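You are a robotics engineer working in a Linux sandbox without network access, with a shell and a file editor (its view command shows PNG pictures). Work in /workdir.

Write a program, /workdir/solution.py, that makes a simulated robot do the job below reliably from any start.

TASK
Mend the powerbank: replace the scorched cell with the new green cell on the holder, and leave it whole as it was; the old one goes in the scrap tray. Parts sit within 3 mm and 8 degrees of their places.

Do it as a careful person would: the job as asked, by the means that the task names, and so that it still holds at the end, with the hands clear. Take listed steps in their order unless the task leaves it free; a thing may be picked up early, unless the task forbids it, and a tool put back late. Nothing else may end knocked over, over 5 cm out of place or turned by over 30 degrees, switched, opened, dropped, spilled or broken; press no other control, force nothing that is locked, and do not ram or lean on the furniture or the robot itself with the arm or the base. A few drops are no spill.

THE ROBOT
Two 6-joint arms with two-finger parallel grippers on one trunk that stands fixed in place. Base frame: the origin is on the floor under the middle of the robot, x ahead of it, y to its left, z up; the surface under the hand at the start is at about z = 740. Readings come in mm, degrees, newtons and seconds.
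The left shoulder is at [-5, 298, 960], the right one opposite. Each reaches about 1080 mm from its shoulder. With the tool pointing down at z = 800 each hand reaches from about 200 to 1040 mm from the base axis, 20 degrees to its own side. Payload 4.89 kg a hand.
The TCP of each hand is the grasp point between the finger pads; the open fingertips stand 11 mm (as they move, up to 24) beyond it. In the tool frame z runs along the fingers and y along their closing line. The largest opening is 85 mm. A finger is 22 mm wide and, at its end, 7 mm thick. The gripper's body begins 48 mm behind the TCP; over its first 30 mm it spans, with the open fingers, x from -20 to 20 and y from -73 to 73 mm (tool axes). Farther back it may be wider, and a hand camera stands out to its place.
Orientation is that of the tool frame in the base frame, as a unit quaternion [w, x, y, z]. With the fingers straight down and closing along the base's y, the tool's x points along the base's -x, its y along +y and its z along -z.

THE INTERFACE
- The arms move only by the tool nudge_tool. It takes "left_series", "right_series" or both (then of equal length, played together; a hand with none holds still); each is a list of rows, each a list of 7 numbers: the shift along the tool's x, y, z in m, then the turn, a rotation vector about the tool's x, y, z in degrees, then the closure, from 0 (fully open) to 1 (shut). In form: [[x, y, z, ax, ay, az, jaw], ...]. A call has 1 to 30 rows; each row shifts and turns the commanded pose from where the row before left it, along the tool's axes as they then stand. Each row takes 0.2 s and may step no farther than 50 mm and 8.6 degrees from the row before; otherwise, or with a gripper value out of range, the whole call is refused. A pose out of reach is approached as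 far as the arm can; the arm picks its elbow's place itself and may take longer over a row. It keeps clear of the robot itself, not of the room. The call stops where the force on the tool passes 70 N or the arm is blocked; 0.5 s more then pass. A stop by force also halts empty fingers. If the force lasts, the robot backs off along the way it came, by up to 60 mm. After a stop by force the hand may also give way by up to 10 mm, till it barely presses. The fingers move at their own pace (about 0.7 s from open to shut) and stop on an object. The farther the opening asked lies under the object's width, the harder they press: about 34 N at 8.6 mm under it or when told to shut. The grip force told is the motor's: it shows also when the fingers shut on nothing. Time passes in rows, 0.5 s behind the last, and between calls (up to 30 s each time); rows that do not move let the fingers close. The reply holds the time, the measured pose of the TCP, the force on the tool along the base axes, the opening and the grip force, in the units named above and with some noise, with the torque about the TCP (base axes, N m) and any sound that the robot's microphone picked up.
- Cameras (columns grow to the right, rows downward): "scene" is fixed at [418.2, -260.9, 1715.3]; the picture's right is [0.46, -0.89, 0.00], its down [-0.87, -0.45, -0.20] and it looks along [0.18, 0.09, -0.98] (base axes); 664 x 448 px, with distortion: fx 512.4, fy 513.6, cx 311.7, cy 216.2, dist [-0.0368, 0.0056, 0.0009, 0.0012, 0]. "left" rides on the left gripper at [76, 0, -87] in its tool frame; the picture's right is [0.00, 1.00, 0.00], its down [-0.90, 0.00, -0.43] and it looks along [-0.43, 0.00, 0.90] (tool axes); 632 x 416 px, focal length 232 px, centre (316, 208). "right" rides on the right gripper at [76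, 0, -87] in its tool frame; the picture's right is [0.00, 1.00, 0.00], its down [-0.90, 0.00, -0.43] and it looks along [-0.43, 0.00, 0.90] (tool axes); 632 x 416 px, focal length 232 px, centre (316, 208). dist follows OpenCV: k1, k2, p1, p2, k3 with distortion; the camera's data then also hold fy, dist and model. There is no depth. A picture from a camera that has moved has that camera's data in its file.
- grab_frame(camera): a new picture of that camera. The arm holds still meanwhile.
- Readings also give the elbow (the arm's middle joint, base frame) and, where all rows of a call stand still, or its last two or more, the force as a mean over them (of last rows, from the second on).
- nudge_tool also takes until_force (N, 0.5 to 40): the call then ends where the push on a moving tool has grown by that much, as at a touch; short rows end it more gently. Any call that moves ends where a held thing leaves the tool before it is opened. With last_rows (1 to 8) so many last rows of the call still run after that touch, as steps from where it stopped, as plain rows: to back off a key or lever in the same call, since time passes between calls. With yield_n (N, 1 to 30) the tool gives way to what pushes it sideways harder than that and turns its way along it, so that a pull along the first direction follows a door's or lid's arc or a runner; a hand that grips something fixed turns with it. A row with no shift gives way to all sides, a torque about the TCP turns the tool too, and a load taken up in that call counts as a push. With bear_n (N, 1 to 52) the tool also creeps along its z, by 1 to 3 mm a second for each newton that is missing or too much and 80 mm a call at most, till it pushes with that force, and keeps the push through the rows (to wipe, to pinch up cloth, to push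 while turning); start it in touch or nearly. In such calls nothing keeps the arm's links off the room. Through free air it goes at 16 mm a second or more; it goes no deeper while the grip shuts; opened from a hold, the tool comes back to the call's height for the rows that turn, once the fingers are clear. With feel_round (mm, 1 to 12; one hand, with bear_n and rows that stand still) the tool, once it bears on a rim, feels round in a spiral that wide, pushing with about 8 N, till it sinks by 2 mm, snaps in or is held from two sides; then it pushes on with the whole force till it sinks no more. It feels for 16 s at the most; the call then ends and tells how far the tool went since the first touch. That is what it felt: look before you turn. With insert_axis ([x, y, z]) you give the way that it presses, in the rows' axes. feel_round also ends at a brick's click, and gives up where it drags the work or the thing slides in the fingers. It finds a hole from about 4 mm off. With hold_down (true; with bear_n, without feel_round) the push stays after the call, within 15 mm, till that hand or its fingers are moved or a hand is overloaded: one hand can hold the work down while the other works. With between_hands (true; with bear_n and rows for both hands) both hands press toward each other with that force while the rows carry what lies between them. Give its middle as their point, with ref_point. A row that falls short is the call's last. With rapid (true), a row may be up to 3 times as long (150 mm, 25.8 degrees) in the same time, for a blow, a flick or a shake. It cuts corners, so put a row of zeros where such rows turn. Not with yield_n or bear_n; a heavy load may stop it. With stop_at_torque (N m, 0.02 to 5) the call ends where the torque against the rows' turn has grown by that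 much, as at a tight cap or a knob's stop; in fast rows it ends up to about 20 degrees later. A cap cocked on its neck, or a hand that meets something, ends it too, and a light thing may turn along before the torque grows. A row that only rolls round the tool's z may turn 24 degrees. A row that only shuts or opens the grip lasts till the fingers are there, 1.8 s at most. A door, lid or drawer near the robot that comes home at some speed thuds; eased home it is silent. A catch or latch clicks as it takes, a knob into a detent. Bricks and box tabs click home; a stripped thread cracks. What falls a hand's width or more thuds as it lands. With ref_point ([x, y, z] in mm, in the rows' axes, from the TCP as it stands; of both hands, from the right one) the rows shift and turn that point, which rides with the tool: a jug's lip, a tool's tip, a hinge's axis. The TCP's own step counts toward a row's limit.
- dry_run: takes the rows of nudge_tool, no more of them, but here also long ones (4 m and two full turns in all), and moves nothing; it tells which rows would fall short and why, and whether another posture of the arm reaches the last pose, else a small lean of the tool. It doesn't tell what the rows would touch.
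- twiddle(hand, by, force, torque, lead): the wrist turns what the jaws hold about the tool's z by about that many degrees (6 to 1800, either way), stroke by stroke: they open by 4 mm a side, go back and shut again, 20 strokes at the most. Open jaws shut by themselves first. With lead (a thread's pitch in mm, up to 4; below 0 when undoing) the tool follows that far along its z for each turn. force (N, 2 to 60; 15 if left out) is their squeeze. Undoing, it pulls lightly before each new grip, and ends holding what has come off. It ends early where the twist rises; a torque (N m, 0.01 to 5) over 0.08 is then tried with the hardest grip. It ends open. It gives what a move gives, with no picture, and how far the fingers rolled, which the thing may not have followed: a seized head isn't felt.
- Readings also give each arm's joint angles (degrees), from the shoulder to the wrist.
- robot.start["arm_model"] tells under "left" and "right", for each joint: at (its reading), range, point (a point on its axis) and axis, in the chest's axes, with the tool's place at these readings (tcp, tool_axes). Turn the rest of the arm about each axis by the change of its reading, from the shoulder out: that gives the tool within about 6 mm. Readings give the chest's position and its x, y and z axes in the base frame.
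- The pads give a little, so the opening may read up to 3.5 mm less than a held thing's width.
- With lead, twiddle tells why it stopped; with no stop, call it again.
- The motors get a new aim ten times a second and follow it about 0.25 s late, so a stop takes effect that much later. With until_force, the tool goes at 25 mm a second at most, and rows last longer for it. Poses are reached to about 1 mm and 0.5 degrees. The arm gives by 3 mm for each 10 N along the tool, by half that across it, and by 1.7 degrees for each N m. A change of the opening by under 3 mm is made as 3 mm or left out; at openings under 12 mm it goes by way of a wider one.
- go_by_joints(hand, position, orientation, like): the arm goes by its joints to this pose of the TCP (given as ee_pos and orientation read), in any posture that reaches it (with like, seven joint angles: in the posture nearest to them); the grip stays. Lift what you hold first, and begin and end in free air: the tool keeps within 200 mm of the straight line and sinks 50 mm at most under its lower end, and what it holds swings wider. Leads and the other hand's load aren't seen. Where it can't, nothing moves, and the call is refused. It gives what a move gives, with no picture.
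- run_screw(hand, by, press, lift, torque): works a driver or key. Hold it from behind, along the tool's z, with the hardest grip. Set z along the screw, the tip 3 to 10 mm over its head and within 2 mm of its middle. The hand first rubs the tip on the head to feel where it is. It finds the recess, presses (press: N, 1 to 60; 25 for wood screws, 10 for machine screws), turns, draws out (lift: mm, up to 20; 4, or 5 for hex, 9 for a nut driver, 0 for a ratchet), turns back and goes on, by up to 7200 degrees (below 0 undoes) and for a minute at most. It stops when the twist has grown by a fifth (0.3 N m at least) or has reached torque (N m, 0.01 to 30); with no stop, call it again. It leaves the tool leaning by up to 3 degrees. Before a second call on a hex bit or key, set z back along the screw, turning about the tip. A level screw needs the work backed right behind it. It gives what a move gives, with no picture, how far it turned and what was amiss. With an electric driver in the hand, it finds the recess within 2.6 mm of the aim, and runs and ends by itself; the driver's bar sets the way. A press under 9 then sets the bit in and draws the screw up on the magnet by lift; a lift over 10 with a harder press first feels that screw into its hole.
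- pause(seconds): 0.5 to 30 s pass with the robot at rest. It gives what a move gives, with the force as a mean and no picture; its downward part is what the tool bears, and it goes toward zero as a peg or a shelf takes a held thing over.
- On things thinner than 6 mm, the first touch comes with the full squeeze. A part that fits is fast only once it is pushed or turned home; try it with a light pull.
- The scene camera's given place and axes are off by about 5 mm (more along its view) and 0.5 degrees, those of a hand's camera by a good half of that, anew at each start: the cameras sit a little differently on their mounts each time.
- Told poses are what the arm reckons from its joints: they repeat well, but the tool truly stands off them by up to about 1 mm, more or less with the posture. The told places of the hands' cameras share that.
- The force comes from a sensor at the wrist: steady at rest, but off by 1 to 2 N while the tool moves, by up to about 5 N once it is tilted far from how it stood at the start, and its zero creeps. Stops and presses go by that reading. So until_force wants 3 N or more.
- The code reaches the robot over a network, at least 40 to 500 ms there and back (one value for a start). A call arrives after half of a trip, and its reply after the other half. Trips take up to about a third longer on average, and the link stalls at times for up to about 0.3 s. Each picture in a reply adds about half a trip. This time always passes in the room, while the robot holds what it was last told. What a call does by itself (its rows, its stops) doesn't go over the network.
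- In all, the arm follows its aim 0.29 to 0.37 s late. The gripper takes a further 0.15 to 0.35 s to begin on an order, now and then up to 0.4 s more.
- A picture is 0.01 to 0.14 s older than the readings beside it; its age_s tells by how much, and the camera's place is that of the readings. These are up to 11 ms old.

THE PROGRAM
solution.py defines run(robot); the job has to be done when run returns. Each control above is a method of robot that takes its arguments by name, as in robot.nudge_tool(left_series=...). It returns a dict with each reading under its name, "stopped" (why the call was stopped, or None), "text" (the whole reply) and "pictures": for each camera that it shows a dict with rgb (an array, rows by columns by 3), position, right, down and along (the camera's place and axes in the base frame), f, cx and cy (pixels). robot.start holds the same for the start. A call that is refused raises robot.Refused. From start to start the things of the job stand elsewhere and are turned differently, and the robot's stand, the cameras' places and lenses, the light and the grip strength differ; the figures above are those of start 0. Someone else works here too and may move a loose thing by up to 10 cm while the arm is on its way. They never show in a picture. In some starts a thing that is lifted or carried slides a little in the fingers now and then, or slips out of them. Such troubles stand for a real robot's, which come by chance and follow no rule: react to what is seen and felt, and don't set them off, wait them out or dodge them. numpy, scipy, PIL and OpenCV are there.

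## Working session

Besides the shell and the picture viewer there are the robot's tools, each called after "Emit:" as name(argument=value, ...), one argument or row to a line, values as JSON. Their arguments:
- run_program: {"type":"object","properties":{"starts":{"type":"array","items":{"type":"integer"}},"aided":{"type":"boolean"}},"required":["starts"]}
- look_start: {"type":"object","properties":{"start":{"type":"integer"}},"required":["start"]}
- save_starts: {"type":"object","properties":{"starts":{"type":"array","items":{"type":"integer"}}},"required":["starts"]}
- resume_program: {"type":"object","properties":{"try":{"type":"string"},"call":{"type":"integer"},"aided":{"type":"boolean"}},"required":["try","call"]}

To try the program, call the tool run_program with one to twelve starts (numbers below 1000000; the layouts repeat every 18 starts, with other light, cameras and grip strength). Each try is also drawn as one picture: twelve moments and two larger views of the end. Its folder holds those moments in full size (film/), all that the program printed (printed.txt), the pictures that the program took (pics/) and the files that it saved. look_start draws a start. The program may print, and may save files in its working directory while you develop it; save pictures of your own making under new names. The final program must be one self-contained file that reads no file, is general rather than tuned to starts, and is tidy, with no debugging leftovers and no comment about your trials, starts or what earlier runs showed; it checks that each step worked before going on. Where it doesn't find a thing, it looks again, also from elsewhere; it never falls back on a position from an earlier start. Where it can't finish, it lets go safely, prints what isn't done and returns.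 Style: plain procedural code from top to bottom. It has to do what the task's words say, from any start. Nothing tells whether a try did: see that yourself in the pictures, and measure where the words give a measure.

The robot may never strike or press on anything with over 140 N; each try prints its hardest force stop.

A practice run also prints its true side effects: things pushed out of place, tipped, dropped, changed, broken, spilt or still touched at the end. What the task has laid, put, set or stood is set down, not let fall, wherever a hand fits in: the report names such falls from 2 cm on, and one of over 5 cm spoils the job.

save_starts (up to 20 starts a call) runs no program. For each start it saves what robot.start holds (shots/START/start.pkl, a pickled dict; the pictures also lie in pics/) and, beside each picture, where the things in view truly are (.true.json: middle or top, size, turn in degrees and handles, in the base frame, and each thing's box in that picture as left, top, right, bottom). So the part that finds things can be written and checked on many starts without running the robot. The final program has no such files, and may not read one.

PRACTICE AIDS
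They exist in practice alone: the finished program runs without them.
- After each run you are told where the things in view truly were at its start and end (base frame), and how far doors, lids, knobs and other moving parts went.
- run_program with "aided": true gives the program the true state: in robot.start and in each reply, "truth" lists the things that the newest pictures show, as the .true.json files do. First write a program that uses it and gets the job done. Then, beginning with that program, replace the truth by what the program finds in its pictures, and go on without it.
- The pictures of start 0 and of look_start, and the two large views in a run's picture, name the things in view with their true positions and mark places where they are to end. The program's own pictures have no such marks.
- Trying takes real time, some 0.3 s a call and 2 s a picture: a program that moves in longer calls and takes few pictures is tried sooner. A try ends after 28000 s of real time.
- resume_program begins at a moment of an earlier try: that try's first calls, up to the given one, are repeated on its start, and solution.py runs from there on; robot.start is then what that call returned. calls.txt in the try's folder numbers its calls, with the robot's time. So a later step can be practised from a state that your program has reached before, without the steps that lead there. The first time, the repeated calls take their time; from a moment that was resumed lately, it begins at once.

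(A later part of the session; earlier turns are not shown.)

```bash
cd /workdir && cp -r src bak/src_c && cp solution.py bak/solution_c.py && sed -n 330,800p solution.py
```

```text
    scaled = np.zeros(len(spread))

    def misses(values, matches):
        return np.concatenate([((pixels(view, apply(relative, points)) - edges) * normals).sum(1)
                               for view, relative, (points, edges, normals)
                               in zip(views, relatives(values * spread), matches)])

    for reach in reaches:
        matches = [match_edges(view, model, relative, reach)
                   for view, relative in zip(views, relatives(scaled * spread))]
        miss = misses(scaled, matches)
        slope = np.column_stack([(misses(scaled + 1e-3 * unit, matches) - miss) / 1e-3
                                 for unit in np.eye(len(spread))])
        step = np.zeros(len(spread))
        for _ in range(6):
            weighted = slope.T * 0.5 / (1 + ((miss + slope @ step) / (0.25 * reach)) ** 2)
            step = -np.linalg.solve(weighted @ slope + np.eye(len(spread)), weighted @ miss + scaled)
        scaled += step
    return scaled * spread


def refine(views, name, guess, spread, reaches=(10, 6, 4, 3, 2)):
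    """A thing's pose near a guess; spread is for x, y, z, yaw, pitch and roll in level axes."""
    level = pose(*guess[:3, 3], yaw_of(guess))
    lying = inverse(level) @ guess
    seen = [inverse(view["camera"]) @ level for view in views]
    change = adjust(views, SHAPES[name], lambda v: [s @ pose(*v) @ lying for s in seen], spread, reaches)
    place = level @ pose(*change) @ lying
    if name in CELLS:
        return pose(*place[:3, 3], yaw_of(place), -np.degrees(np.arcsin(place[2, 0])))
    return place


def likeness(view, name, place):
    """From 0 to 1, how well a picture agrees with a thing lying at a pose."""
    canvas = draw(view, SHAPES[name], inverse(view["camera"]) @ place)
    x, y, width, height = cv2.boundingRect(canvas)
    if width * height < 30:
        return 0.0
    window = np.s_[max(y - 6, 0):y + height + 6, max(x - 6, 0):x + width + 6]
    canvas = canvas[window]
    colours, areas = np.unique(canvas[canvas > 0], return_counts=True)
    filled = [view["masks"][colour][window][canvas == colour].mean() for colour in colours]
    gap = cv2.distanceTransform((canvas == 0).astype(np.uint8), cv2.DIST_L2, 3)
    fringe = view["masks"][MAIN_COLOUR[name]][window][(gap > 1.5) & (gap < 5)]
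    overflow = fringe.mean() if fringe.size and MAIN_COLOUR[name] != BLACK else 0.0
    return np.average(filled, weights=np.sqrt(areas)) - overflow


def mean_likeness(views, name, place):
    return np.mean([likeness(view, name, place) for view in views])


def candidates(views, name, lifts):
    """Rough poses of a thing, a few for each patch of its colour that lies on or near the mat."""
    view, model, colour = views[0], SHAPES[name], MAIN_COLOUR[name]
    own = model["points"][model["colours"][model["inner"]] == colour]
    extent = np.sort(np.ptp(own, axis=0))
    own_middle = [(own[:, 0].min() + own[:, 0].max()) / 2, 0, own[:, 2].mean()]
    mask = opened(view["masks"][colour], 3).astype(np.uint8)
    _, _, sizes, centres = cv2.connectedComponentsWithStats(mask)
    found = []
    for area, centre in zip(sizes[1:, cv2.CC_STAT_AREA], centres[1:]):
        point = point_under(view, centre, 15)
        scale = apply(inverse(view["camera"]), point)[2] / view["focal"]
        on_leaflet = point[0] > state["mat"][1][0] + (115 if name in CELLS else 35)
        if on_leaflet or off_mat(point) > 130 or not 0.12 < area * scale ** 2 / (extent[1] * extent[2]) < 4:
            continue
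        for rest in RESTS[name]:
            guesses = []
            for height, yaw in product(lifts, range(-180, 180, 15)):
                turned = pose(z=height, yaw=yaw) @ rest
                middle = apply(turned, own_middle)
                guesses.append(pose(*(point_under(view, centre, middle[2]) - middle)) @ turned)
            found += sorted(guesses, key=lambda guess: mean_likeness(views, name, guess))[-3:]
    return found


def within_cell(place, cell):
    x, y, z = (inverse(cell) @ place)[:3, 3]
    return abs(x) < 45 and np.hypot(y, z) < 12


def search(views, name, others=()):
    """The likeliest pose of a thing in some pictures, and its likeness. It is none of the other cells.

    A part may lie flat on the table or, where two pictures show that clearly, on another thing.
    """
    def fit(guesses, spread, doubt):
        for guess in guesses:
            place = refine(views, name, guess, spread, reaches=(14, 14, 10, 10, 6, 4, 3, 2))
            score = mean_likeness(views, name, place) - doubt - 0.002 * off_mat(place[:3, 3])
            if score > best["score"] and not any(within_cell(place, other) for other in others):
                best.update(place=place, score=score)

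    best = {"place": None, "score": -1.0}
    last_seen = [state["places"][name]] if name in state["places"] and name not in SEATED else []
    if views:
        fit(candidates(views, name, [0]) + last_seen, [10, 10, 1, 15, 0.3, 0.3], 0.0)
    if len(views) > 1 and name in SEATED and best["place"] is not None:
        loose = [10, 10, 8, 15, 15, 15]
        fit(candidates(views, name, [3, 12, 21, 30]), loose, 0.05)
        tilts = [pose(roll=roll) for roll in (-45, -22, 22, 45)] + [pose(pitch=pitch) for pitch in (-25, 25)]
        fit([best["place"] @ tilt for tilt in tilts], loose, 0.05)
        raised = refine(views, name, best["place"], [10, 10, 8, 15, 0.3, 0.3], reaches=(6, 4, 3, 2))
        if height_of(raised) > height_of(best["place"]) + 2.5:
            best["place"] = raised
    return best["place"], best["score"]


# ---------------------------------------------------------------- room for the arms

GRID_STEP = 2.5
GRID_CORNER = np.array([100.0, -900.0])
GRID = GRID_CORNER + GRID_STEP * np.stack(np.mgrid[:440, :560], axis=-1)
THINGS_TOP = 31.0
LEAFLET_TOP, LEAFLET_SLOPE = 270.0, 0.5
WALL_GAP = 88.0

# Balls (x, y, z, radius in the tool's frame) round the gripper's body and its camera.
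BODY_BALLS = [(0, 0, -90, 41), (0, 0, -160, 44), (-42, 0, -98, 26), (81, 0, -98, 22)]


def off_mat(points):
    """How far points lie outside the mat; 0 on it."""
    low, high = state["mat"]
    flat = np.asarray(points)[..., :2]
    return np.maximum(np.maximum(low - flat, flat - high).max(-1), 0)


def fingertip(opening):
    """How far the fingertips stand beyond the TCP."""
    return 24 - 57 * (1 - np.sqrt(1 - (opening / 114 - 0.105) ** 2))


def wrist(hand, goal):
    """For a tool pose: the arm's bearing, its last joint's turn, and the centres of its wrist joints."""
    side = 1 if hand == "left" else -1
    centre = apply(goal, [0, 0, -242])
    x, y, _ = centre - state["shoulder"][hand]
    bearing = np.arctan2(y, x) + side * np.arcsin(min(133 / np.hypot(x, y), 1))
    across = np.array([-np.sin(bearing), np.cos(bearing), 0])
    link = np.cross(across, goal[:3, 2])
    link /= np.linalg.norm(link)
    twist = np.arctan2(link @ goal[:3, 1], link @ goal[:3, 0])
    joints = centre + np.array([0 * link, 100 * link, 100 * link + side * 127 * across])
    return np.degrees(bearing), np.degrees(twist), joints


def hand_balls(goal, opening):
    """Balls that fill a gripper at a tool pose."""
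    tip = fingertip(opening)
    finger = [(6, opening / 2 + 4, tip - 6, 6), (-6, opening / 2 + 4, tip - 6, 6),
              (0, opening / 2 + 6, tip - 28, 12), (0, 0.3 * opening + 25, -48, 22)]
    balls = np.array(finger + [(x, -y, z, r) for x, y, z, r in finger] + BODY_BALLS, float)
    return np.column_stack([apply(goal, balls[:, :3]), balls[:, 3]])


def elbow(hand, forearm_end):
    """Where the forearm begins."""
    line = forearm_end - state["shoulder"][hand]
    span, level = np.linalg.norm(line), np.linalg.norm(line[:2])
    slope = np.arctan2(line[2], level) + np.arccos(np.clip((425 ** 2 + span ** 2 - 392 ** 2) / (850 * span), -1, 1))
    return state["shoulder"][hand] + 425 * np.append(np.cos(slope) * line[:2] / level, np.sin(slope))


def arm_balls(hand, goal, opening):
    joints = wrist(hand, goal)[2]
    return np.vstack([hand_balls(goal, opening), *[(*joint, 62) for joint in [*joints, elbow(hand, joints[2])]]])


def gap_to_room(hand, goal, opening):
    """How far an arm keeps from the table, the wall beside the mat and the leaflet behind it."""
    x, y, z, radius = arm_balls(hand, goal, opening).T
    height, bulky = z - TABLE, radius > 20
    low, high = state["mat"]
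    leaflet = max(high[0], goal[0, 3] + 10) + LEAFLET_SLOPE * height
    before_leaflet = bulky & (height - radius < LEAFLET_TOP) & (y - radius < high[1] + 110)
    return np.concatenate([(leaflet - x - 1.12 * radius)[before_leaflet], (height - radius - 8)[bulky],
                           y - radius - low[1] + WALL_GAP]).min()


def usable(hand, goal, opening=85.0):
    """Whether an arm reaches a pose and keeps clear of the room there."""
    _, twist, joints = wrist(hand, goal)
    span = np.linalg.norm(joints[2] - state["shoulder"][hand])
    return abs(twist) <= 166 and 200 < span < 805 and gap_to_room(hand, goal, opening) >= 0


def hands_apart(right, opening, left=None):
    """Whether the right hand at a pose keeps clear of the left arm."""
    own = arm_balls("right", right, opening)
    other = arm_balls("left", tool("left") if left is None else left, 60.0)
    gaps = np.linalg.norm(own[:, None, :3] - other[:, :3], axis=2) - own[:, None, 3] - other[:, 3]
    return gaps.min() > 10


def on_grid(view, mask):
    """A picture's mask laid out on the table."""
    points = np.dstack([GRID, np.full(GRID.shape[:2], TABLE)])
    return sample(mask, project(view, points)) > 0.5


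def footprint(name, place):
    cells = (apply(place, SHAPES[name]["corners"])[:, :2] - GRID_CORNER) / GRID_STEP
    return hull_mask(GRID.shape[:2], cells[:, ::-1])


def free_room(name, place):
    """For each place on the table, how far off the nearest thing is, leaving one thing out."""
    view = state["survey"]
    own = ndimage.binary_dilation(silhouette(view, name, place), iterations=6)
    low, high = state["mat"]
    rim = ((GRID < low + 10) | (GRID > high - 10)).any(-1)
    free = closed(on_grid(view, view["masks"][MAT] | own) | (on_grid(view, view["masks"][WHITE]) & rim), 5)
    for other, there in state["places"].items():
        if other in SEATED and other != name and distance(there, state["bank"]) > 40:
            free &= ~footprint(other, there)
    if name != "bank":
        free &= ~footprint("bank", state["bank"])
    for point in state["blocked"]:
        free &= np.linalg.norm(GRID - point, axis=-1) > 15
    return ndimage.distance_transform_edt(free) * GRID_STEP


def heights(name, place):
    """How high over the table the corners of a thing are."""
    return apply(place, SHAPES[name]["corners"])[:, 2] - TABLE


def thing_balls(name, place):
    points = apply(place, SHAPES[name]["points"][::12])
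    return np.column_stack([points[:, :2], np.full(len(points), TABLE), np.full(len(points), 2.0)])


def margin(room, balls, shifts=np.zeros((1, 2))):
    """For each shift over the table, the least gap between some balls and the things that lie there."""
    over = np.maximum(balls[:, 2] - TABLE - THINGS_TOP, 0)
    low = over < balls[:, 3]
    if not low.any():
        return np.full(len(shifts), np.inf)
    cells = (balls[low, :2] + shifts[:, None] - GRID_CORNER) / GRID_STEP
    gaps = sample(room, cells[..., ::-1]) - np.sqrt(balls[low, 3] ** 2 - over[low] ** 2)
    return gaps.min(1)


def mat_points(border, step=8):
    low, high = state["mat"] + [[border], [-border]]
    return np.mgrid[low[0]:high[0]:step, low[1]:high[1]:step].reshape(2, -1).T


# ---------------------------------------------------------------- moving

def tool(hand):
    result = pose(*state["reply"][hand + "_ee_pos"])
    w, x, y, z = state["reply"][hand + "_orientation"]
    result[:3, :3] = Rotation.from_quat([x, y, z, w]).as_matrix()
    return result


def opening_of(hand):
    return state["reply"][hand + "_gripper_width"]


def aim_of(hand):
    return state["aims"].get(hand, tool(hand))


def row_between(a, b):
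    return np.append((inverse(a) @ b)[:3, 3] / 1000, turn_between(a, b))


def after_row(start, row):
    step = pose(*np.multiply(row[:3], 1000))
    step[:3, :3] = Rotation.from_rotvec(row[3:6], degrees=True).as_matrix()
    return start @ step


def nudge(hand, rows, **options):
    """Play rows, keep count of the arm's aim, and check that the load is still held.

    The arm sticks a little short of its aim or beyond it, so one reading corrects the count only in part.
    """
    rows = [[float(value) for value in row] + [state["jaw"][hand]] for row in rows]
    aim = aim_of(hand)
    try:
        state["reply"] = state["robot"].nudge_tool(**{hand + "_series": rows}, **options)
    except state["robot"].Refused as refusal:
        raise Trouble(f"a move was refused: {refusal}") from refusal
    for row in rows:
        aim = after_row(aim, row)
    share = 1.0 if state["reply"]["stopped"] or distance(aim, tool(hand)) > 1.6 else 0.35
    state["aims"][hand] = after_row(aim, share * row_between(aim, tool(hand)))
    load = state["load"]
    if load and hand == "right":
        state["places"][load["name"]] = tool("right") @ load["pose"]
        if opening_of("right") < load["width"] - 3:
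            state["load"] = None
            raise Trouble(f"the {load['name']} slipped out of the fingers")
    return state["reply"]["stopped"]


def set_opening(hand, opening):
    state["jaw"][hand] = float(np.clip(1 - opening / 85, 0, 1))
    nudge(hand, [np.zeros(6)])


def path(hand, start, goal, step):
    """Poses along a straight way that turns the way round which the wrist allows."""
    swing = sum(wrist(hand, goal)[:2]) - sum(wrist(hand, start)[:2])
    swing += wrap(heading_of(goal) - heading_of(start) - swing)
    lean = turn_between(start, pose(yaw=-swing) @ goal)
    count = int(max(distance(start, goal) / step, (abs(swing) + np.linalg.norm(lean)) / 8)) + 1
    poses = []
    for share in np.linspace(0, 1, count + 1):
        between = pose(*(start[:3, 3] * (1 - share) + goal[:3, 3] * share), swing * share)
        between[:3, :3] @= start[:3, :3] @ Rotation.from_rotvec(lean * share, degrees=True).as_matrix()
        poses.append(between)
    return poses


def move(hand, goal, step=35.0, until_force=None):
    """Go straight to a pose. With until_force, tell whether a touch ended the move."""
    poses = path(hand, aim_of(hand), goal, step)
    rows = [row_between(a, b) for a, b in zip(poses, poses[1:])]
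    options = {"until_force": until_force} if until_force else {}
    for first in range(0, len(rows), 30):
        stopped = nudge(hand, rows[first:first + 30], **options)
        if stopped and "left the tool" in stopped:
            if state["load"]:
                raise Trouble("the load is slipping from the fingers")
            return move(hand, goal, step, until_force)
        if stopped and until_force:
            return True
        if stopped:
            raise Trouble(f"the {hand} arm was {stopped}")
    if not until_force and distance(tool(hand), goal) > 8:
        raise Trouble(f"the {hand} arm fell short of its aim")
    return False


def rise(hand, height, step=20.0):
    if height_of(tool(hand)) < height - 2:
        move(hand, at_height(aim_of(hand), height), step)


def headroom():
    """The height at which the right hand passes over all that is known to stand on the table."""
    held = state["load"] and state["load"]["name"]
    return 45 + max([30] + [heights(name, place).max() for name, place in state["places"].items() if name != held])


def ways(start, goal):
    """The stops on ways between two poses: straight, or over a point where the hand may stand upright to turn."""
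    yield [goal]
    height = max(start[2, 3], goal[2, 3], TABLE + 90)
    points = mat_points(20, 40)
    lengths = sum(np.linalg.norm(points - end[:2, 3], axis=1) for end in (start, goal))
    for point in points[np.argsort(lengths)]:
        for end in (start, goal):
            yield [pose(*(point - end[:2, 3])) @ end, goal]
        yield [pose(*point, height, heading_of(end)) @ DOWN for end in (start, goal)] + [goal]


def clear_way(start, goal):
    """The stops on a way for the right hand that keeps clear of the left arm and the room, or None."""
    opening = max(opening_of("right"), 85 * (1 - state["jaw"]["right"]))
    least = min([0] + [gap_to_room("right", end, opening) for end in (start, goal)]) - 4
    for stops in ways(start, goal) if hands_apart(goal, opening) else []:
        poses = (between for a, b in zip([start] + stops, stops) for between in path("right", a, b, 25)[1:])
        if (all(usable("right", stop) for stop in stops[:-1])
                and all(hands_apart(at, opening) and gap_to_room("right", at, opening) > least for at in poses)):
            return stops
    return None


def travel(goal):
    """Take the right hand over the things on the table, and round the left arm, to a pose."""
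    rise("right", min(height_of(goal), headroom()))
    stops = clear_way(tool("right"), goal)
    if not stops:
        let_go_of_bank()
        stops = clear_way(tool("right"), goal)
    if not stops:
        raise Trouble("there is no clear way for the right arm")
    for stop in stops:
        move("right", stop, step=14 if state["load"] else 40)


def travel_open(goal):
    """Travel with the empty right hand, opening it so that its camera sees more."""
    rise("right", headroom())
    state["jaw"]["right"] = 0.0
    travel(goal)


# ---------------------------------------------------------------- looking

FLAT = [8, 8, 0.01, 10, 0.01, 0.01]
MOUNT = [3, 3, 6, 0.4, 0.4, 0.4]
SURE = {"bank": 0.7, "open bank": 0.55, "lid": 0.7, "clamp": 0.6, "tray": 0.6,
        "new cell": 0.55, "good cell": 0.55, "old cell": 0.45}


def look(hand):
    view = make_view(state["robot"].grab_frame(camera=hand)["pictures"][hand])
    view["camera"] = view["told"] @ state["mount"][hand]
    return view


def mat_in(views):
    """The corners of as much of the mat as some pictures show, or None."""
    seen = opened(np.any([on_grid(view, view["masks"][MAT]) for view in views], axis=0), 3)
    patches, count = ndimage.label(opened(closed(seen, 5), 9))
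    areas = ndimage.sum(patches > 0, patches, range(1, count + 1)) * GRID_STEP ** 2
    if not count or areas.max() < 15000:
        return None
    return np.percentile(GRID[patches == np.argmax(areas) + 1], [0.3, 99.7], axis=0)


def survey_pose(side=0.0):
    low, high = state["mat"]
    return pose(low[0] + 165, (low[1] + high[1]) / 2 + side, TABLE + 310, 180) @ DOWN


def survey():
    """Take a picture of the whole mat."""
    travel(survey_pose())
    state["survey"] = look("right")


def find_mat():
    state["mat"] = mat_in([make_view(state["robot"].start["pictures"][hand]) for hand in ("left", "right")])
    park_left()
    for y in (-250, -450, -50):
        if state["mat"] is None:
            move("right", pose(560, y, TABLE + 340, 180) @ DOWN)
            state["mat"] = mat_in([look("right")])
    for _ in range(3):
        before = state["mat"]
        if before is None:
            raise Trouble("the mat is nowhere to be seen")
        survey()
        state["mat"] = mat_in([state["survey"]])
        if state["mat"] is not None and np.abs(state["mat"] - before).max() < 40:
            return
    raise Trouble("the mat cannot be made out")


def close_poses(point):
    """Pairs of poses for the right hand from which its camera sees a place from close by."""
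    headings = [180, 225, 135, 270, 90]
    if state["holding"] and np.linalg.norm(point - state["bank"][:3, 3]) < 100:
        headings.insert(0, yaw_of(state["bank"]))
    upright = [pose(y=left) for left in (0, 30, 60, -40)]
    leaning = [pose(pitch=-lean * back, roll=-lean * left) for lean in (15, 30, 45)
               for back, left in ((0, 1), (1, 0), (0.7, 0.7), (0.7, -0.7))]
    height = max(105, headroom())
    for stances in (upright, leaning):
        pairs = [[pose(*point[:2], TABLE) @ stance @ pose(z=height, yaw=heading) @ pose(back, side) @ DOWN
                  for side in (-35, 35)] for heading, stance, back in product(headings, stances, (-15, 15, 45))]
        pairs = [pair for pair in pairs
                 if all(usable("right", goal) and abs(apply(inverse(goal), point)[0]) < 50 for goal in pair)]
        if pairs:
            return [[at_height(goal, max(height_of(goal), height - 20)) for goal in pair] for pair in pairs]
    return []


def close_views(point):
    """Two pictures of a place from close by, or none if the hand cannot get there."""
    views = []
```

Emit:
run_program(
  starts=[100,101,102,103,104,105,106,107,108,109,110,111],
)

```text
start 100: the program ran to its end; ended at 455 s after 225 calls; force stops 0; side effects: none; picture: runs/025_start100/film.png
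truly, at the start (base frame, mm): powerbank middle [837.0, -13.0, 755.0], turned -27.0 degrees; green cell middle [637.0, -313.0, 749.0], turned -156.0 degrees; powerbank lid middle [852.0, -20.0, 758.0], turned -27.0 degrees; scrap tray top [755.0, -180.0, 743.0], turned 97.0 degrees; holder middle [725.0, -398.0, 747.0], turned -103.0 degrees; scrap tray middle [755.0, -180.0, 754.0], turned -83.0 degrees; brown mailer right front ear middle [626.0, 319.0, 741.0], turned to -0.0 degrees (shut 90.0, open 0.0); black charger box middle [705.0, 140.0, 753.0], turned -96.0 degrees; brown mailer right inner wall middle [715.0, 241.0, 741.0], turned to 0.0 degrees (shut 90.0, open 0.0); brown mailer right wall top middle [715.0, 275.0, 741.0], turned to 0.0 degrees (shut 90.0, open 0.0); brown mailer right outer wall middle [715.0, 310.0, 741.0], turned to -0.0 degrees (shut 90.0, open 0.0); brown mailer front wall middle [625.0, 440.0, 741.0], turned to 0.0 degrees (shut 90.0, open 0.0); orange cable box middle [825.0, 140.0, 749.0], turned -96.0 degrees
truly, at the end (base frame, mm): powerbank middle [837.0, -12.0, 755.0], turned -27.0 degrees; powerbank lid middle [852.0, -20.0, 758.0], turned -27.0 degrees; scorched cell middle [755.0, -180.0, 753.0], turned -38.0 degrees; scrap tray top [755.0, -180.0, 743.0], turned 97.0 degrees; scrap tray middle [755.0, -180.0, 754.0], turned -83.0 degrees; orange cable box middle [825.0, 140.0, 749.0], turned -96.0 degrees; black charger box middle [705.0, 140.0, 753.0], turned -96.0 degrees; powerbank leaflet middle [1090.0, -211.0, 873.0], turned -104.0 degrees; brown mailer right inner wall middle [715.0, 241.0, 741.0], turned to 0.0 degrees (shut 90.0, open 0.0); holder middle [725.0, -398.0, 747.0], turned -103.0 degrees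; brown mailer right back ear middle [804.0, 319.0, 741.0], turned to -0.0 degrees (shut 90.0, open 0.0); brown mailer right lid wing middle [895.0, 330.0, 741.0], turned to 0.0 degrees (shut 90.0, open 0.0)
truly, parts that move: brown mailer right front ear turns from 90 (shut) to 0 (open) degrees: -0 at the start, -0 to -0 on the way, -0 at the end; brown mailer right inner wall turns from 90 (shut) to 0 (open) degrees: 0 at the start, 0 to 0 on the way, 0 at the end; brown mailer right wall top turns from 90 (shut) to 0 (open) degrees: 0 at the start, 0 to 0 on the way, 0 at the end; brown mailer right outer wall turns from 90 (shut) to 0 (open) degrees: -0 at the start, -0 to -0 on the way, -0 at the end; brown mailer front wall turns from 90 (shut) to 0 (open) degrees: 0 at the start, 0 to 0 on the way, 0 at the end; brown mailer right back ear turns from 90 (shut) to 0 (open) degrees: -0 at the start, -0 to -0 on the way, -0 at the end; brown mailer left front ear turns from 90 (shut) to 0 (open) degrees: -0 at the start, -0 to -0 on the way, -0 at the end; brown mailer right lid wing turns from 90 (shut) to 0 (open) degrees: 0 at the start, 0 to 0 on the way, 0 at the end
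The powerbank is mended.

start 101: the program ran to its end; ended at 286 s after 192 calls; force stops 0; side effects: none; picture: runs/025_start101/film.png
truly, at the start (base frame, mm): powerbank middle [756.0, -106.0, 755.0], turned -75.0 degrees; green cell middle [599.0, -301.0, 752.0], turned 166.0 degrees; powerbank lid middle [761.0, -123.0, 758.0], turned -75.0 degrees; scrap tray top [606.0, -195.0, 743.0], turned -103.0 degrees; holder middle [639.0, -350.0, 747.0], turned -56.0 degrees; black charger box middle [605.0, 140.0, 753.0], turned -96.0 degrees; brown mailer right inner wall middle [615.0, 241.0, 741.0], turned to 0.0 degrees (shut 90.0, open 0.0); brown mailer right wall top middle [615.0, 275.0, 741.0], turned to 0.0 degrees (shut 90.0, open 0.0); brown mailer right front ear middle [526.0, 319.0, 741.0], turned to -0.0 degrees (shut 90.0, open 0.0); brown mailer right outer wall middle [615.0, 310.0, 741.0], turned to -0.0 degrees (shut 90.0, open 0.0); orange cable box middle [725.0, 140.0, 749.0], turned -96.0 degrees; scrap tray middle [606.0, -195.0, 754.0], turned 77.0 degrees; brown mailer right back ear middle [704.0, 319.0, 741.0], turned to -0.0 degrees (shut 90.0, open 0.0); brown mailer front wall middle [525.0, 440.0, 741.0], turned to 0.0 degrees (shut 90.0, open 0.0); brown mailer middle [615.0, 440.0, 741.0], turned -90.0 degrees; brown mailer right lid wing middle [795.0, 330.0, 741.0], turned to 0.0 degrees (shut 90.0, open 0.0)
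truly, at the end (base frame, mm): powerbank middle [756.0, -107.0, 755.0], turned -75.0 degrees; powerbank lid middle [761.0, -123.0, 758.0], turned -75.0 degrees; scorched cell middle [606.0, -195.0, 753.0], turned -58.0 degrees; scrap tray top [606.0, -195.0, 743.0], turned -103.0 degrees; powerbank leaflet middle [974.0, -139.0, 873.0], turned -76.0 degrees; scrap tray middle [606.0, -195.0, 754.0], turned 77.0 degrees; holder middle [639.0, -351.0, 747.0], turned -56.0 degrees; black charger box middle [605.0, 140.0, 753.0], turned -96.0 degrees; orange cable box middle [725.0, 140.0, 749.0], turned -96.0 degrees; brown mailer right lid wing middle [795.0, 330.0, 741.0], turned to 0.0 degrees (shut 90.0, open 0.0)
truly, parts that move: brown mailer right inner wall turns from 90 (shut) to 0 (open) degrees: 0 at the start, 0 to 0 on the way, 0 at the end; brown mailer right wall top turns from 90 (shut) to 0 (open) degrees: 0 at the start, 0 to 0 on the way, 0 at the end; brown mailer right front ear turns from 90 (shut) to 0 (open) degrees: -0 at the start, -0 to -0 on the way, -0 at the end; brown mailer right outer wall turns from 90 (shut) to 0 (open) degrees: -0 at the start, -0 to -0 on the way, -0 at the end; brown mailer right back ear turns from 90 (shut) to 0 (open) degrees: -0 at the start, -0 to -0 on the way, -0 at the end; brown mailer front wall turns from 90 (shut) to 0 (open) degrees: 0 at the start, 0 to 0 on the way, 0 at the end; brown mailer right lid wing turns from 90 (shut) to 0 (open) degrees: 0 at the start, 0 to 0 on the way, 0 at the end; brown mailer back wall turns from 90 (shut) to 0 (open) degrees: -0 at the start, -0 to -0 on the way, -0 at the end
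The powerbank is mended.

start 102: the program ran to its end; ended at 438 s after 262 calls; force stops 0; side effects: none; picture: runs/025_start102/film.png
truly, at the start (base frame, mm): powerbank middle [651.0, -98.0, 755.0], turned -154.0 degrees; green cell middle [656.0, -388.0, 749.0], turned -163.0 degrees; powerbank lid middle [635.0, -105.0, 758.0], turned -154.0 degrees; scrap tray top [771.0, -301.0, 743.0], turned -91.0 degrees; black charger box middle [655.0, 140.0, 753.0], turned -96.0 degrees; brown mailer right inner wall middle [665.0, 241.0, 741.0], turned to 0.0 degrees (shut 90.0, open 0.0); brown mailer right wall top middle [665.0, 275.0, 741.0], turned to 0.0 degrees (shut 90.0, open 0.0); brown mailer right front ear middle [576.0, 319.0, 741.0], turned to -0.0 degrees (shut 90.0, open 0.0); orange cable box middle [775.0, 140.0, 749.0], turned -96.0 degrees; brown mailer right outer wall middle [665.0, 310.0, 741.0], turned to -0.0 degrees (shut 90.0, open 0.0); brown mailer right back ear middle [754.0, 319.0, 741.0], turned to -0.0 degrees (shut 90.0, open 0.0); holder middle [641.0, -289.0, 747.0], turned -86.0 degrees; scrap tray middle [771.0, -301.0, 754.0], turned 89.0 degrees; brown mailer front wall middle [575.0, 440.0, 741.0], turned to 0.0 degrees (shut 90.0, open 0.0); brown mailer middle [665.0, 440.0, 741.0], turned -90.0 degrees; brown mailer right lid wing middle [845.0, 330.0, 741.0], turned to 0.0 degrees (shut 90.0, open 0.0)
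truly, at the end (base frame, mm): powerbank middle [650.0, -98.0, 755.0], turned -154.0 degrees; powerbank lid middle [635.0, -105.0, 758.0], turned -154.0 degrees; scorched cell middle [770.0, -301.0, 753.0], turned -136.0 degrees; scrap tray top [771.0, -301.0, 743.0], turned -91.0 degrees; holder middle [641.0, -289.0, 747.0], turned -86.0 degrees; scrap tray middle [771.0, -301.0, 754.0], turned 89.0 degrees; brown mailer right front ear middle [576.0, 319.0, 741.0], turned to -0.0 degrees (shut 90.0, open 0.0); black charger box middle [655.0, 140.0, 753.0], turned -96.0 degrees; brown mailer right inner wall middle [665.0, 241.0, 741.0], turned to 0.0 degrees (shut 90.0, open 0.0); powerbank leaflet middle [983.0, -106.0, 873.0], turned -85.0 degrees; brown mailer right wall top middle [665.0, 275.0, 741.0], turned to 0.0 degrees (shut 90.0, open 0.0); orange cable box middle [775.0, 140.0, 749.0], turned -96.0 degrees; brown mailer right outer wall middle [665.0, 310.0, 741.0], turned to -0.0 degrees (shut 90.0, open 0.0); brown mailer front wall middle [575.0, 440.0, 741.0], turned to 0.0 degrees (shut 90.0, open 0.0); brown mailer middle [665.0, 440.0, 741.0], turned -90.0 degrees; brown mailer right back ear middle [754.0, 319.0, 741.0], turned to -0.0 degrees (shut 90.0, open 0.0)
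truly, parts that move: brown mailer right inner wall turns from 90 (shut) to 0 (open) degrees: 0 at the start, 0 to 0 on the way, 0 at the end; brown mailer right wall top turns from 90 (shut) to 0 (open) degrees: 0 at the start, 0 to 0 on the way, 0 at the end; brown mailer right front ear turns from 90 (shut) to 0 (open) degrees: -0 at the start, -0 to -0 on the way, -0 at the end; brown mailer right outer wall turns from 90 (shut) to 0 (open) degrees: -0 at the start, -0 to -0 on the way, -0 at the end; brown mailer right back ear turns from 90 (shut) to 0 (open) degrees: -0 at the start, -0 to -0 on the way, -0 at the end; brown mailer front wall turns from 90 (shut) to 0 (open) degrees: 0 at the start, 0 to 0 on the way, 0 at the end; brown mailer right lid wing turns from 90 (shut) to 0 (open) degrees: 0 at the start, 0 to 0 on the way, 0 at the end; brown mailer left front ear turns from 90 (shut) to 0 (open) degrees: -0 at the start, -0 to -0 on the way, -0 at the end
Trying again: the new cell slipped out of the fingers.
Trying again: the new cell slipped out of the fingers.
The powerbank is mended.

start 103: the program ran to its end; ended at 319 s after 221 calls; force stops 0; side effects: none; picture: runs/025_start103/film.png
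truly, at the start (base frame, mm): powerbank middle [799.0, -95.0, 755.0], turned -111.0 degrees; green cell middle [730.0, -280.0, 749.0], turned -91.0 degrees; powerbank lid middle [793.0, -111.0, 758.0], turned -111.0 degrees; scrap tray top [626.0, -118.0, 743.0], turned 61.0 degrees; black charger box middle [655.0, 140.0, 753.0], turned -96.0 degrees; brown mailer right inner wall middle [665.0, 241.0, 741.0], turned to 0.0 degrees (shut 90.0, open 0.0); brown mailer right front ear middle [576.0, 319.0, 741.0], turned to -0.0 degrees (shut 90.0, open 0.0); brown mailer right wall top middle [665.0, 275.0, 741.0], turned to 0.0 degrees (shut 90.0, open 0.0); brown mailer right outer wall middle [665.0, 310.0, 741.0], turned to -0.0 degrees (shut 90.0, open 0.0); holder middle [624.0, -381.0, 747.0], turned -57.0 degrees; orange cable box middle [775.0, 140.0, 749.0], turned -96.0 degrees; scrap tray middle [626.0, -118.0, 754.0], turned -119.0 degrees; brown mailer right back ear middle [754.0, 319.0, 741.0], turned to -0.0 degrees (shut 90.0, open 0.0); brown mailer front wall middle [575.0, 440.0, 741.0], turned to 0.0 degrees (shut 90.0, open 0.0); brown mailer middle [665.0, 440.0, 741.0], turned -90.0 degrees; brown mailer right lid wing middle [845.0, 330.0, 741.0], turned to 0.0 degrees (shut 90.0, open 0.0)
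truly, at the end (base frame, mm): powerbank middle [799.0, -95.0, 755.0], turned -111.0 degrees; powerbank lid middle [793.0, -111.0, 758.0], turned -111.0 degrees; scorched cell middle [625.0, -119.0, 753.0], turned -74.0 degrees; scrap tray top [626.0, -118.0, 743.0], turned 61.0 degrees; scrap tray middle [626.0, -118.0, 754.0], turned -119.0 degrees; powerbank leaflet middle [1054.0, -232.0, 873.0], turned -94.0 degrees; orange cable box middle [775.0, 140.0, 749.0], turned -96.0 degrees; black charger box middle [655.0, 140.0, 753.0], turned -96.0 degrees; brown mailer right inner wall middle [665.0, 241.0, 741.0], turned to 0.0 degrees (shut 90.0, open 0.0); brown mailer right wall top middle [665.0, 275.0, 741.0], turned to 0.0 degrees (shut 90.0, open 0.0); brown mailer right outer wall middle [665.0, 310.0, 741.0], turned to -0.0 degrees (shut 90.0, open 0.0); holder middle [624.0, -381.0, 747.0], turned -57.0 degrees; brown mailer right back ear middle [754.0, 319.0, 741.0], turned to -0.0 degrees (shut 90.0, open 0.0)
truly, parts that move: brown mailer right inner wall turns from 90 (shut) to 0 (open) degrees: 0 at the start, 0 to 0 on the way, 0 at the end; brown mailer right front ear turns from 90 (shut) to 0 (open) degrees: -0 at the start, -0 to -0 on the way, -0 at the end; brown mailer right wall top turns from 90 (shut) to 0 (open) degrees: 0 at the start, 0 to 0 on the way, 0 at the end; brown mailer right outer wall turns from 90 (shut) to 0 (open) degrees: -0 at the start, -0 to -0 on the way, -0 at the end; brown mailer right back ear turns from 90 (shut) to 0 (open) degrees: -0 at the start, -0 to -0 on the way, -0 at the end; brown mailer front wall turns from 90 (shut) to 0 (open) degrees: 0 at the start, 0 to 0 on the way, 0 at the end; brown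 mailer right lid wing turns from 90 (shut) to 0 (open) degrees: 0 at the start, 0 to 0 on the way, 0 at the end; brown mailer left front ear turns from 90 (shut) to 0 (open) degrees: -0 at the start, -0 to -0 on the way, -0 at the end
The powerbank is mended.

start 104: the program ran to its end; ended at 269 s after 191 calls; force stops 0; side effects: none; picture: runs/025_start104/film.png
truly, at the start (base frame, mm): powerbank middle [591.0, -86.0, 755.0], turned -128.0 degrees; green cell middle [547.0, -286.0, 749.0], turned 58.0 degrees; powerbank lid middle [580.0, -99.0, 758.0], turned -128.0 degrees; scrap tray top [771.0, -132.0, 743.0], turned 16.0 degrees; black charger box middle [605.0, 140.0, 753.0], turned -96.0 degrees; orange cable box middle [725.0, 140.0, 749.0], turned -96.0 degrees; brown mailer right inner wall middle [615.0, 241.0, 741.0], turned to 0.0 degrees (shut 90.0, open 0.0); brown mailer right wall top middle [615.0, 275.0, 741.0], turned to 0.0 degrees (shut 90.0, open 0.0); brown mailer right outer wall middle [615.0, 310.0, 741.0], turned to -0.0 degrees (shut 90.0, open 0.0); holder middle [662.0, -342.0, 747.0], turned -84.0 degrees; brown mailer right front ear middle [526.0, 319.0, 741.0], turned to -0.0 degrees (shut 90.0, open 0.0); brown mailer right back ear middle [704.0, 319.0, 741.0], turned to -0.0 degrees (shut 90.0, open 0.0); brown mailer right lid wing middle [795.0, 330.0, 741.0], turned to 0.0 degrees (shut 90.0, open 0.0); scrap tray middle [771.0, -132.0, 754.0], turned -164.0 degrees; brown mailer middle [615.0, 440.0, 741.0], turned -90.0 degrees; brown mailer front wall middle [525.0, 440.0, 741.0], turned to 0.0 degrees (shut 90.0, open 0.0)
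truly, at the end (base frame, mm): powerbank middle [591.0, -87.0, 755.0], turned -128.0 degrees; powerbank lid middle [581.0, -100.0, 758.0], turned -128.0 degrees; scorched cell middle [771.0, -133.0, 753.0], turned -119.0 degrees; scrap tray top [771.0, -132.0, 743.0], turned 16.0 degrees; scrap tray middle [771.0, -132.0, 754.0], turned -164.0 degrees; brown mailer right front ear middle [526.0, 319.0, 741.0], turned to -0.0 degrees (shut 90.0, open 0.0); holder middle [662.0, -342.0, 747.0], turned -84.0 degrees; black charger box middle [605.0, 140.0, 753.0], turned -96.0 degrees; brown mailer right inner wall middle [615.0, 241.0, 741.0], turned to 0.0 degrees (shut 90.0, open 0.0); brown mailer right wall top middle [615.0, 275.0, 741.0], turned to 0.0 degrees (shut 90.0, open 0.0); brown mailer right outer wall middle [615.0, 310.0, 741.0], turned to -0.0 degrees (shut 90.0, open 0.0); orange cable box middle [725.0, 140.0, 749.0], turned -96.0 degrees; brown mailer front wall middle [525.0, 440.0, 741.0], turned to 0.0 degrees (shut 90.0, open 0.0); brown mailer right back ear middle [704.0, 319.0, 741.0], turned to -0.0 degrees (shut 90.0, open 0.0); brown mailer middle [615.0, 440.0, 741.0], turned -90.0 degrees; brown mailer back wall middle [706.0, 440.0, 741.0], turned to -0.0 degrees (shut 90.0, open 0.0)
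truly, parts that move: brown mailer right inner wall turns from 90 (shut) to 0 (open) degrees: 0 at the start, 0 to 0 on the way, 0 at the end; brown mailer right wall top turns from 90 (shut) to 0 (open) degrees: 0 at the start, 0 to 0 on the way, 0 at the end; brown mailer right outer wall turns from 90 (shut) to 0 (open) degrees: -0 at the start, -0 to -0 on the way, -0 at the end; brown mailer right front ear turns from 90 (shut) to 0 (open) degrees: -0 at the start, -0 to -0 on the way, -0 at the end; brown mailer right back ear turns from 90 (shut) to 0 (open) degrees: -0 at the start, -0 to -0 on the way, -0 at the end; brown mailer right lid wing turns from 90 (shut) to 0 (open) degrees: 0 at the start, 0 to 0 on the way, 0 at the end; brown mailer front wall turns from 90 (shut) to 0 (open) degrees: 0 at the start, 0 to 0 on the way, 0 at the end; brown mailer back wall turns from 90 (shut) to 0 (open) degrees: -0 at the start, -0 to -0 on the way, -0 at the end
The powerbank is mended.

start 105: the program ran to its end; ended at 299 s after 187 calls; force stops 0; side effects: none; picture: runs/025_start105/film.png
truly, at the start (base frame, mm): powerbank middle [534.0, -103.0, 755.0], turned -114.0 degrees; green cell middle [434.0, -43.0, 749.0], turned 61.0 degrees; powerbank lid middle [527.0, -118.0, 758.0], turned -114.0 degrees; scrap tray top [535.0, -256.0, 743.0], turned 90.0 degrees; orange cable box middle [525.0, 140.0, 749.0], turned -96.0 degrees; black charger box middle [405.0, 140.0, 753.0], turned -96.0 degrees; scrap tray middle [535.0, -256.0, 754.0], turned -90.0 degrees; brown mailer right inner wall middle [415.0, 241.0, 741.0], turned to 0.0 degrees (shut 90.0, open 0.0); brown mailer right back ear middle [504.0, 319.0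, 741.0], turned to -0.0 degrees (shut 90.0, open 0.0); brown mailer right wall top middle [415.0, 275.0, 741.0], turned to 0.0 degrees (shut 90.0, open 0.0); brown mailer right lid wing middle [595.0, 330.0, 741.0], turned to 0.0 degrees (shut 90.0, open 0.0); powerbank leaflet middle [780.0, -180.0, 873.0], turned -77.0 degrees; brown mailer right outer wall middle [415.0, 310.0, 741.0], turned to -0.0 degrees (shut 90.0, open 0.0); holder middle [365.0, -234.0, 747.0], turned -123.0 degrees; brown mailer right front ear middle [326.0, 319.0, 741.0], turned to -0.0 degrees (shut 90.0, open 0.0); brown mailer back wall middle [506.0, 440.0, 741.0], turned to -0.0 degrees (shut 90.0, open 0.0)
truly, at the end (base frame, mm): powerbank middle [533.0, -103.0, 755.0], turned -114.0 degrees; powerbank lid middle [526.0, -118.0, 758.0], turned -113.0 degrees; scorched cell middle [536.0, -256.0, 753.0], turned -135.0 degrees; scrap tray top [535.0, -256.0, 743.0], turned 90.0 degrees; scrap tray middle [535.0, -256.0, 754.0], turned -90.0 degrees; powerbank leaflet middle [780.0, -180.0, 873.0], turned -77.0 degrees; holder middle [365.0, -234.0, 747.0], turned -123.0 degrees; brown mailer right inner wall middle [415.0, 241.0, 741.0], turned to 0.0 degrees (shut 90.0, open 0.0); brown mailer right wall top middle [415.0, 275.0, 741.0], turned to 0.0 degrees (shut 90.0, open 0.0); black charger box middle [405.0, 140.0, 753.0], turned -96.0 degrees; orange cable box middle [525.0, 140.0, 749.0], turned -96.0 degrees; brown mailer right back ear middle [504.0, 319.0, 741.0], turned to -0.0 degrees (shut 90.0, open 0.0); brown mailer right outer wall middle [415.0, 310.0, 741.0], turned to -0.0 degrees (shut 90.0, open 0.0); brown mailer right lid wing middle [595.0, 330.0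, 741.0], turned to 0.0 degrees (shut 90.0, open 0.0); brown mailer back wall middle [506.0, 440.0, 741.0], turned to -0.0 degrees (shut 90.0, open 0.0); brown mailer middle [415.0, 440.0, 741.0], turned -90.0 degrees
truly, parts that move: brown mailer right inner wall turns from 90 (shut) to 0 (open) degrees: 0 at the start, 0 to 0 on the way, 0 at the end; brown mailer right back ear turns from 90 (shut) to 0 (open) degrees: -0 at the start, -0 to -0 on the way, -0 at the end; brown mailer right wall top turns from 90 (shut) to 0 (open) degrees: 0 at the start, 0 to 0 on the way, 0 at the end; brown mailer right lid wing turns from 90 (shut) to 0 (open) degrees: 0 at the start, 0 to 0 on the way, 0 at the end; brown mailer right outer wall turns from 90 (shut) to 0 (open) degrees: -0 at the start, -0 to -0 on the way, -0 at the end; brown mailer right front ear turns from 90 (shut) to 0 (open) degrees: -0 at the start, -0 to -0 on the way, -0 at the end; brown mailer back wall turns from 90 (shut) to 0 (open) degrees: -0 at the start, -0 to -0 on the way, -0 at the end; brown mailer lid turns from 90 (shut) to 0 (open) degrees: -0 at the start, -0 to -0 on the way, -0 at the end
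The powerbank is mended.

start 106: the program ran to its end; ended at 312 s after 222 calls; force stops 0; side effects: none; picture: runs/025_start106/film.png
truly, at the start (base frame, mm): powerbank middle [710.0, -166.0, 755.0], turned -109.0 degrees; green cell middle [715.0, -414.0, 749.0], turned -144.0 degrees; powerbank lid middle [704.0, -182.0, 758.0], turned -109.0 degrees; scrap tray top [513.0, -226.0, 743.0], turned 149.0 degrees; black charger box middle [555.0, 40.0, 753.0], turned -96.0 degrees; holder middle [488.0, -428.0, 747.0], turned -108.0 degrees; orange cable box middle [675.0, 40.0, 749.0], turned -96.0 degrees; brown mailer right inner wall middle [565.0, 141.0, 741.0], turned to 0.0 degrees (shut 90.0, open 0.0); scrap tray middle [513.0, -226.0, 754.0], turned -31.0 degrees; brown mailer right wall top middle [565.0, 175.0, 741.0], turned to 0.0 degrees (shut 90.0, open 0.0); brown mailer right outer wall middle [565.0, 210.0, 741.0], turned to -0.0 degrees (shut 90.0, open 0.0); brown mailer right front ear middle [476.0, 219.0, 741.0], turned to -0.0 degrees (shut 90.0, open 0.0); brown mailer right back ear middle [654.0, 219.0, 741.0], turned to -0.0 degrees (shut 90.0, open 0.0); powerbank leaflet middle [874.0, -295.0, 873.0], turned -90.0 degrees; brown mailer right lid wing middle [745.0, 230.0, 741.0], turned to 0.0 degrees (shut 90.0, open 0.0); brown mailer middle [565.0, 340.0, 741.0], turned -90.0 degrees
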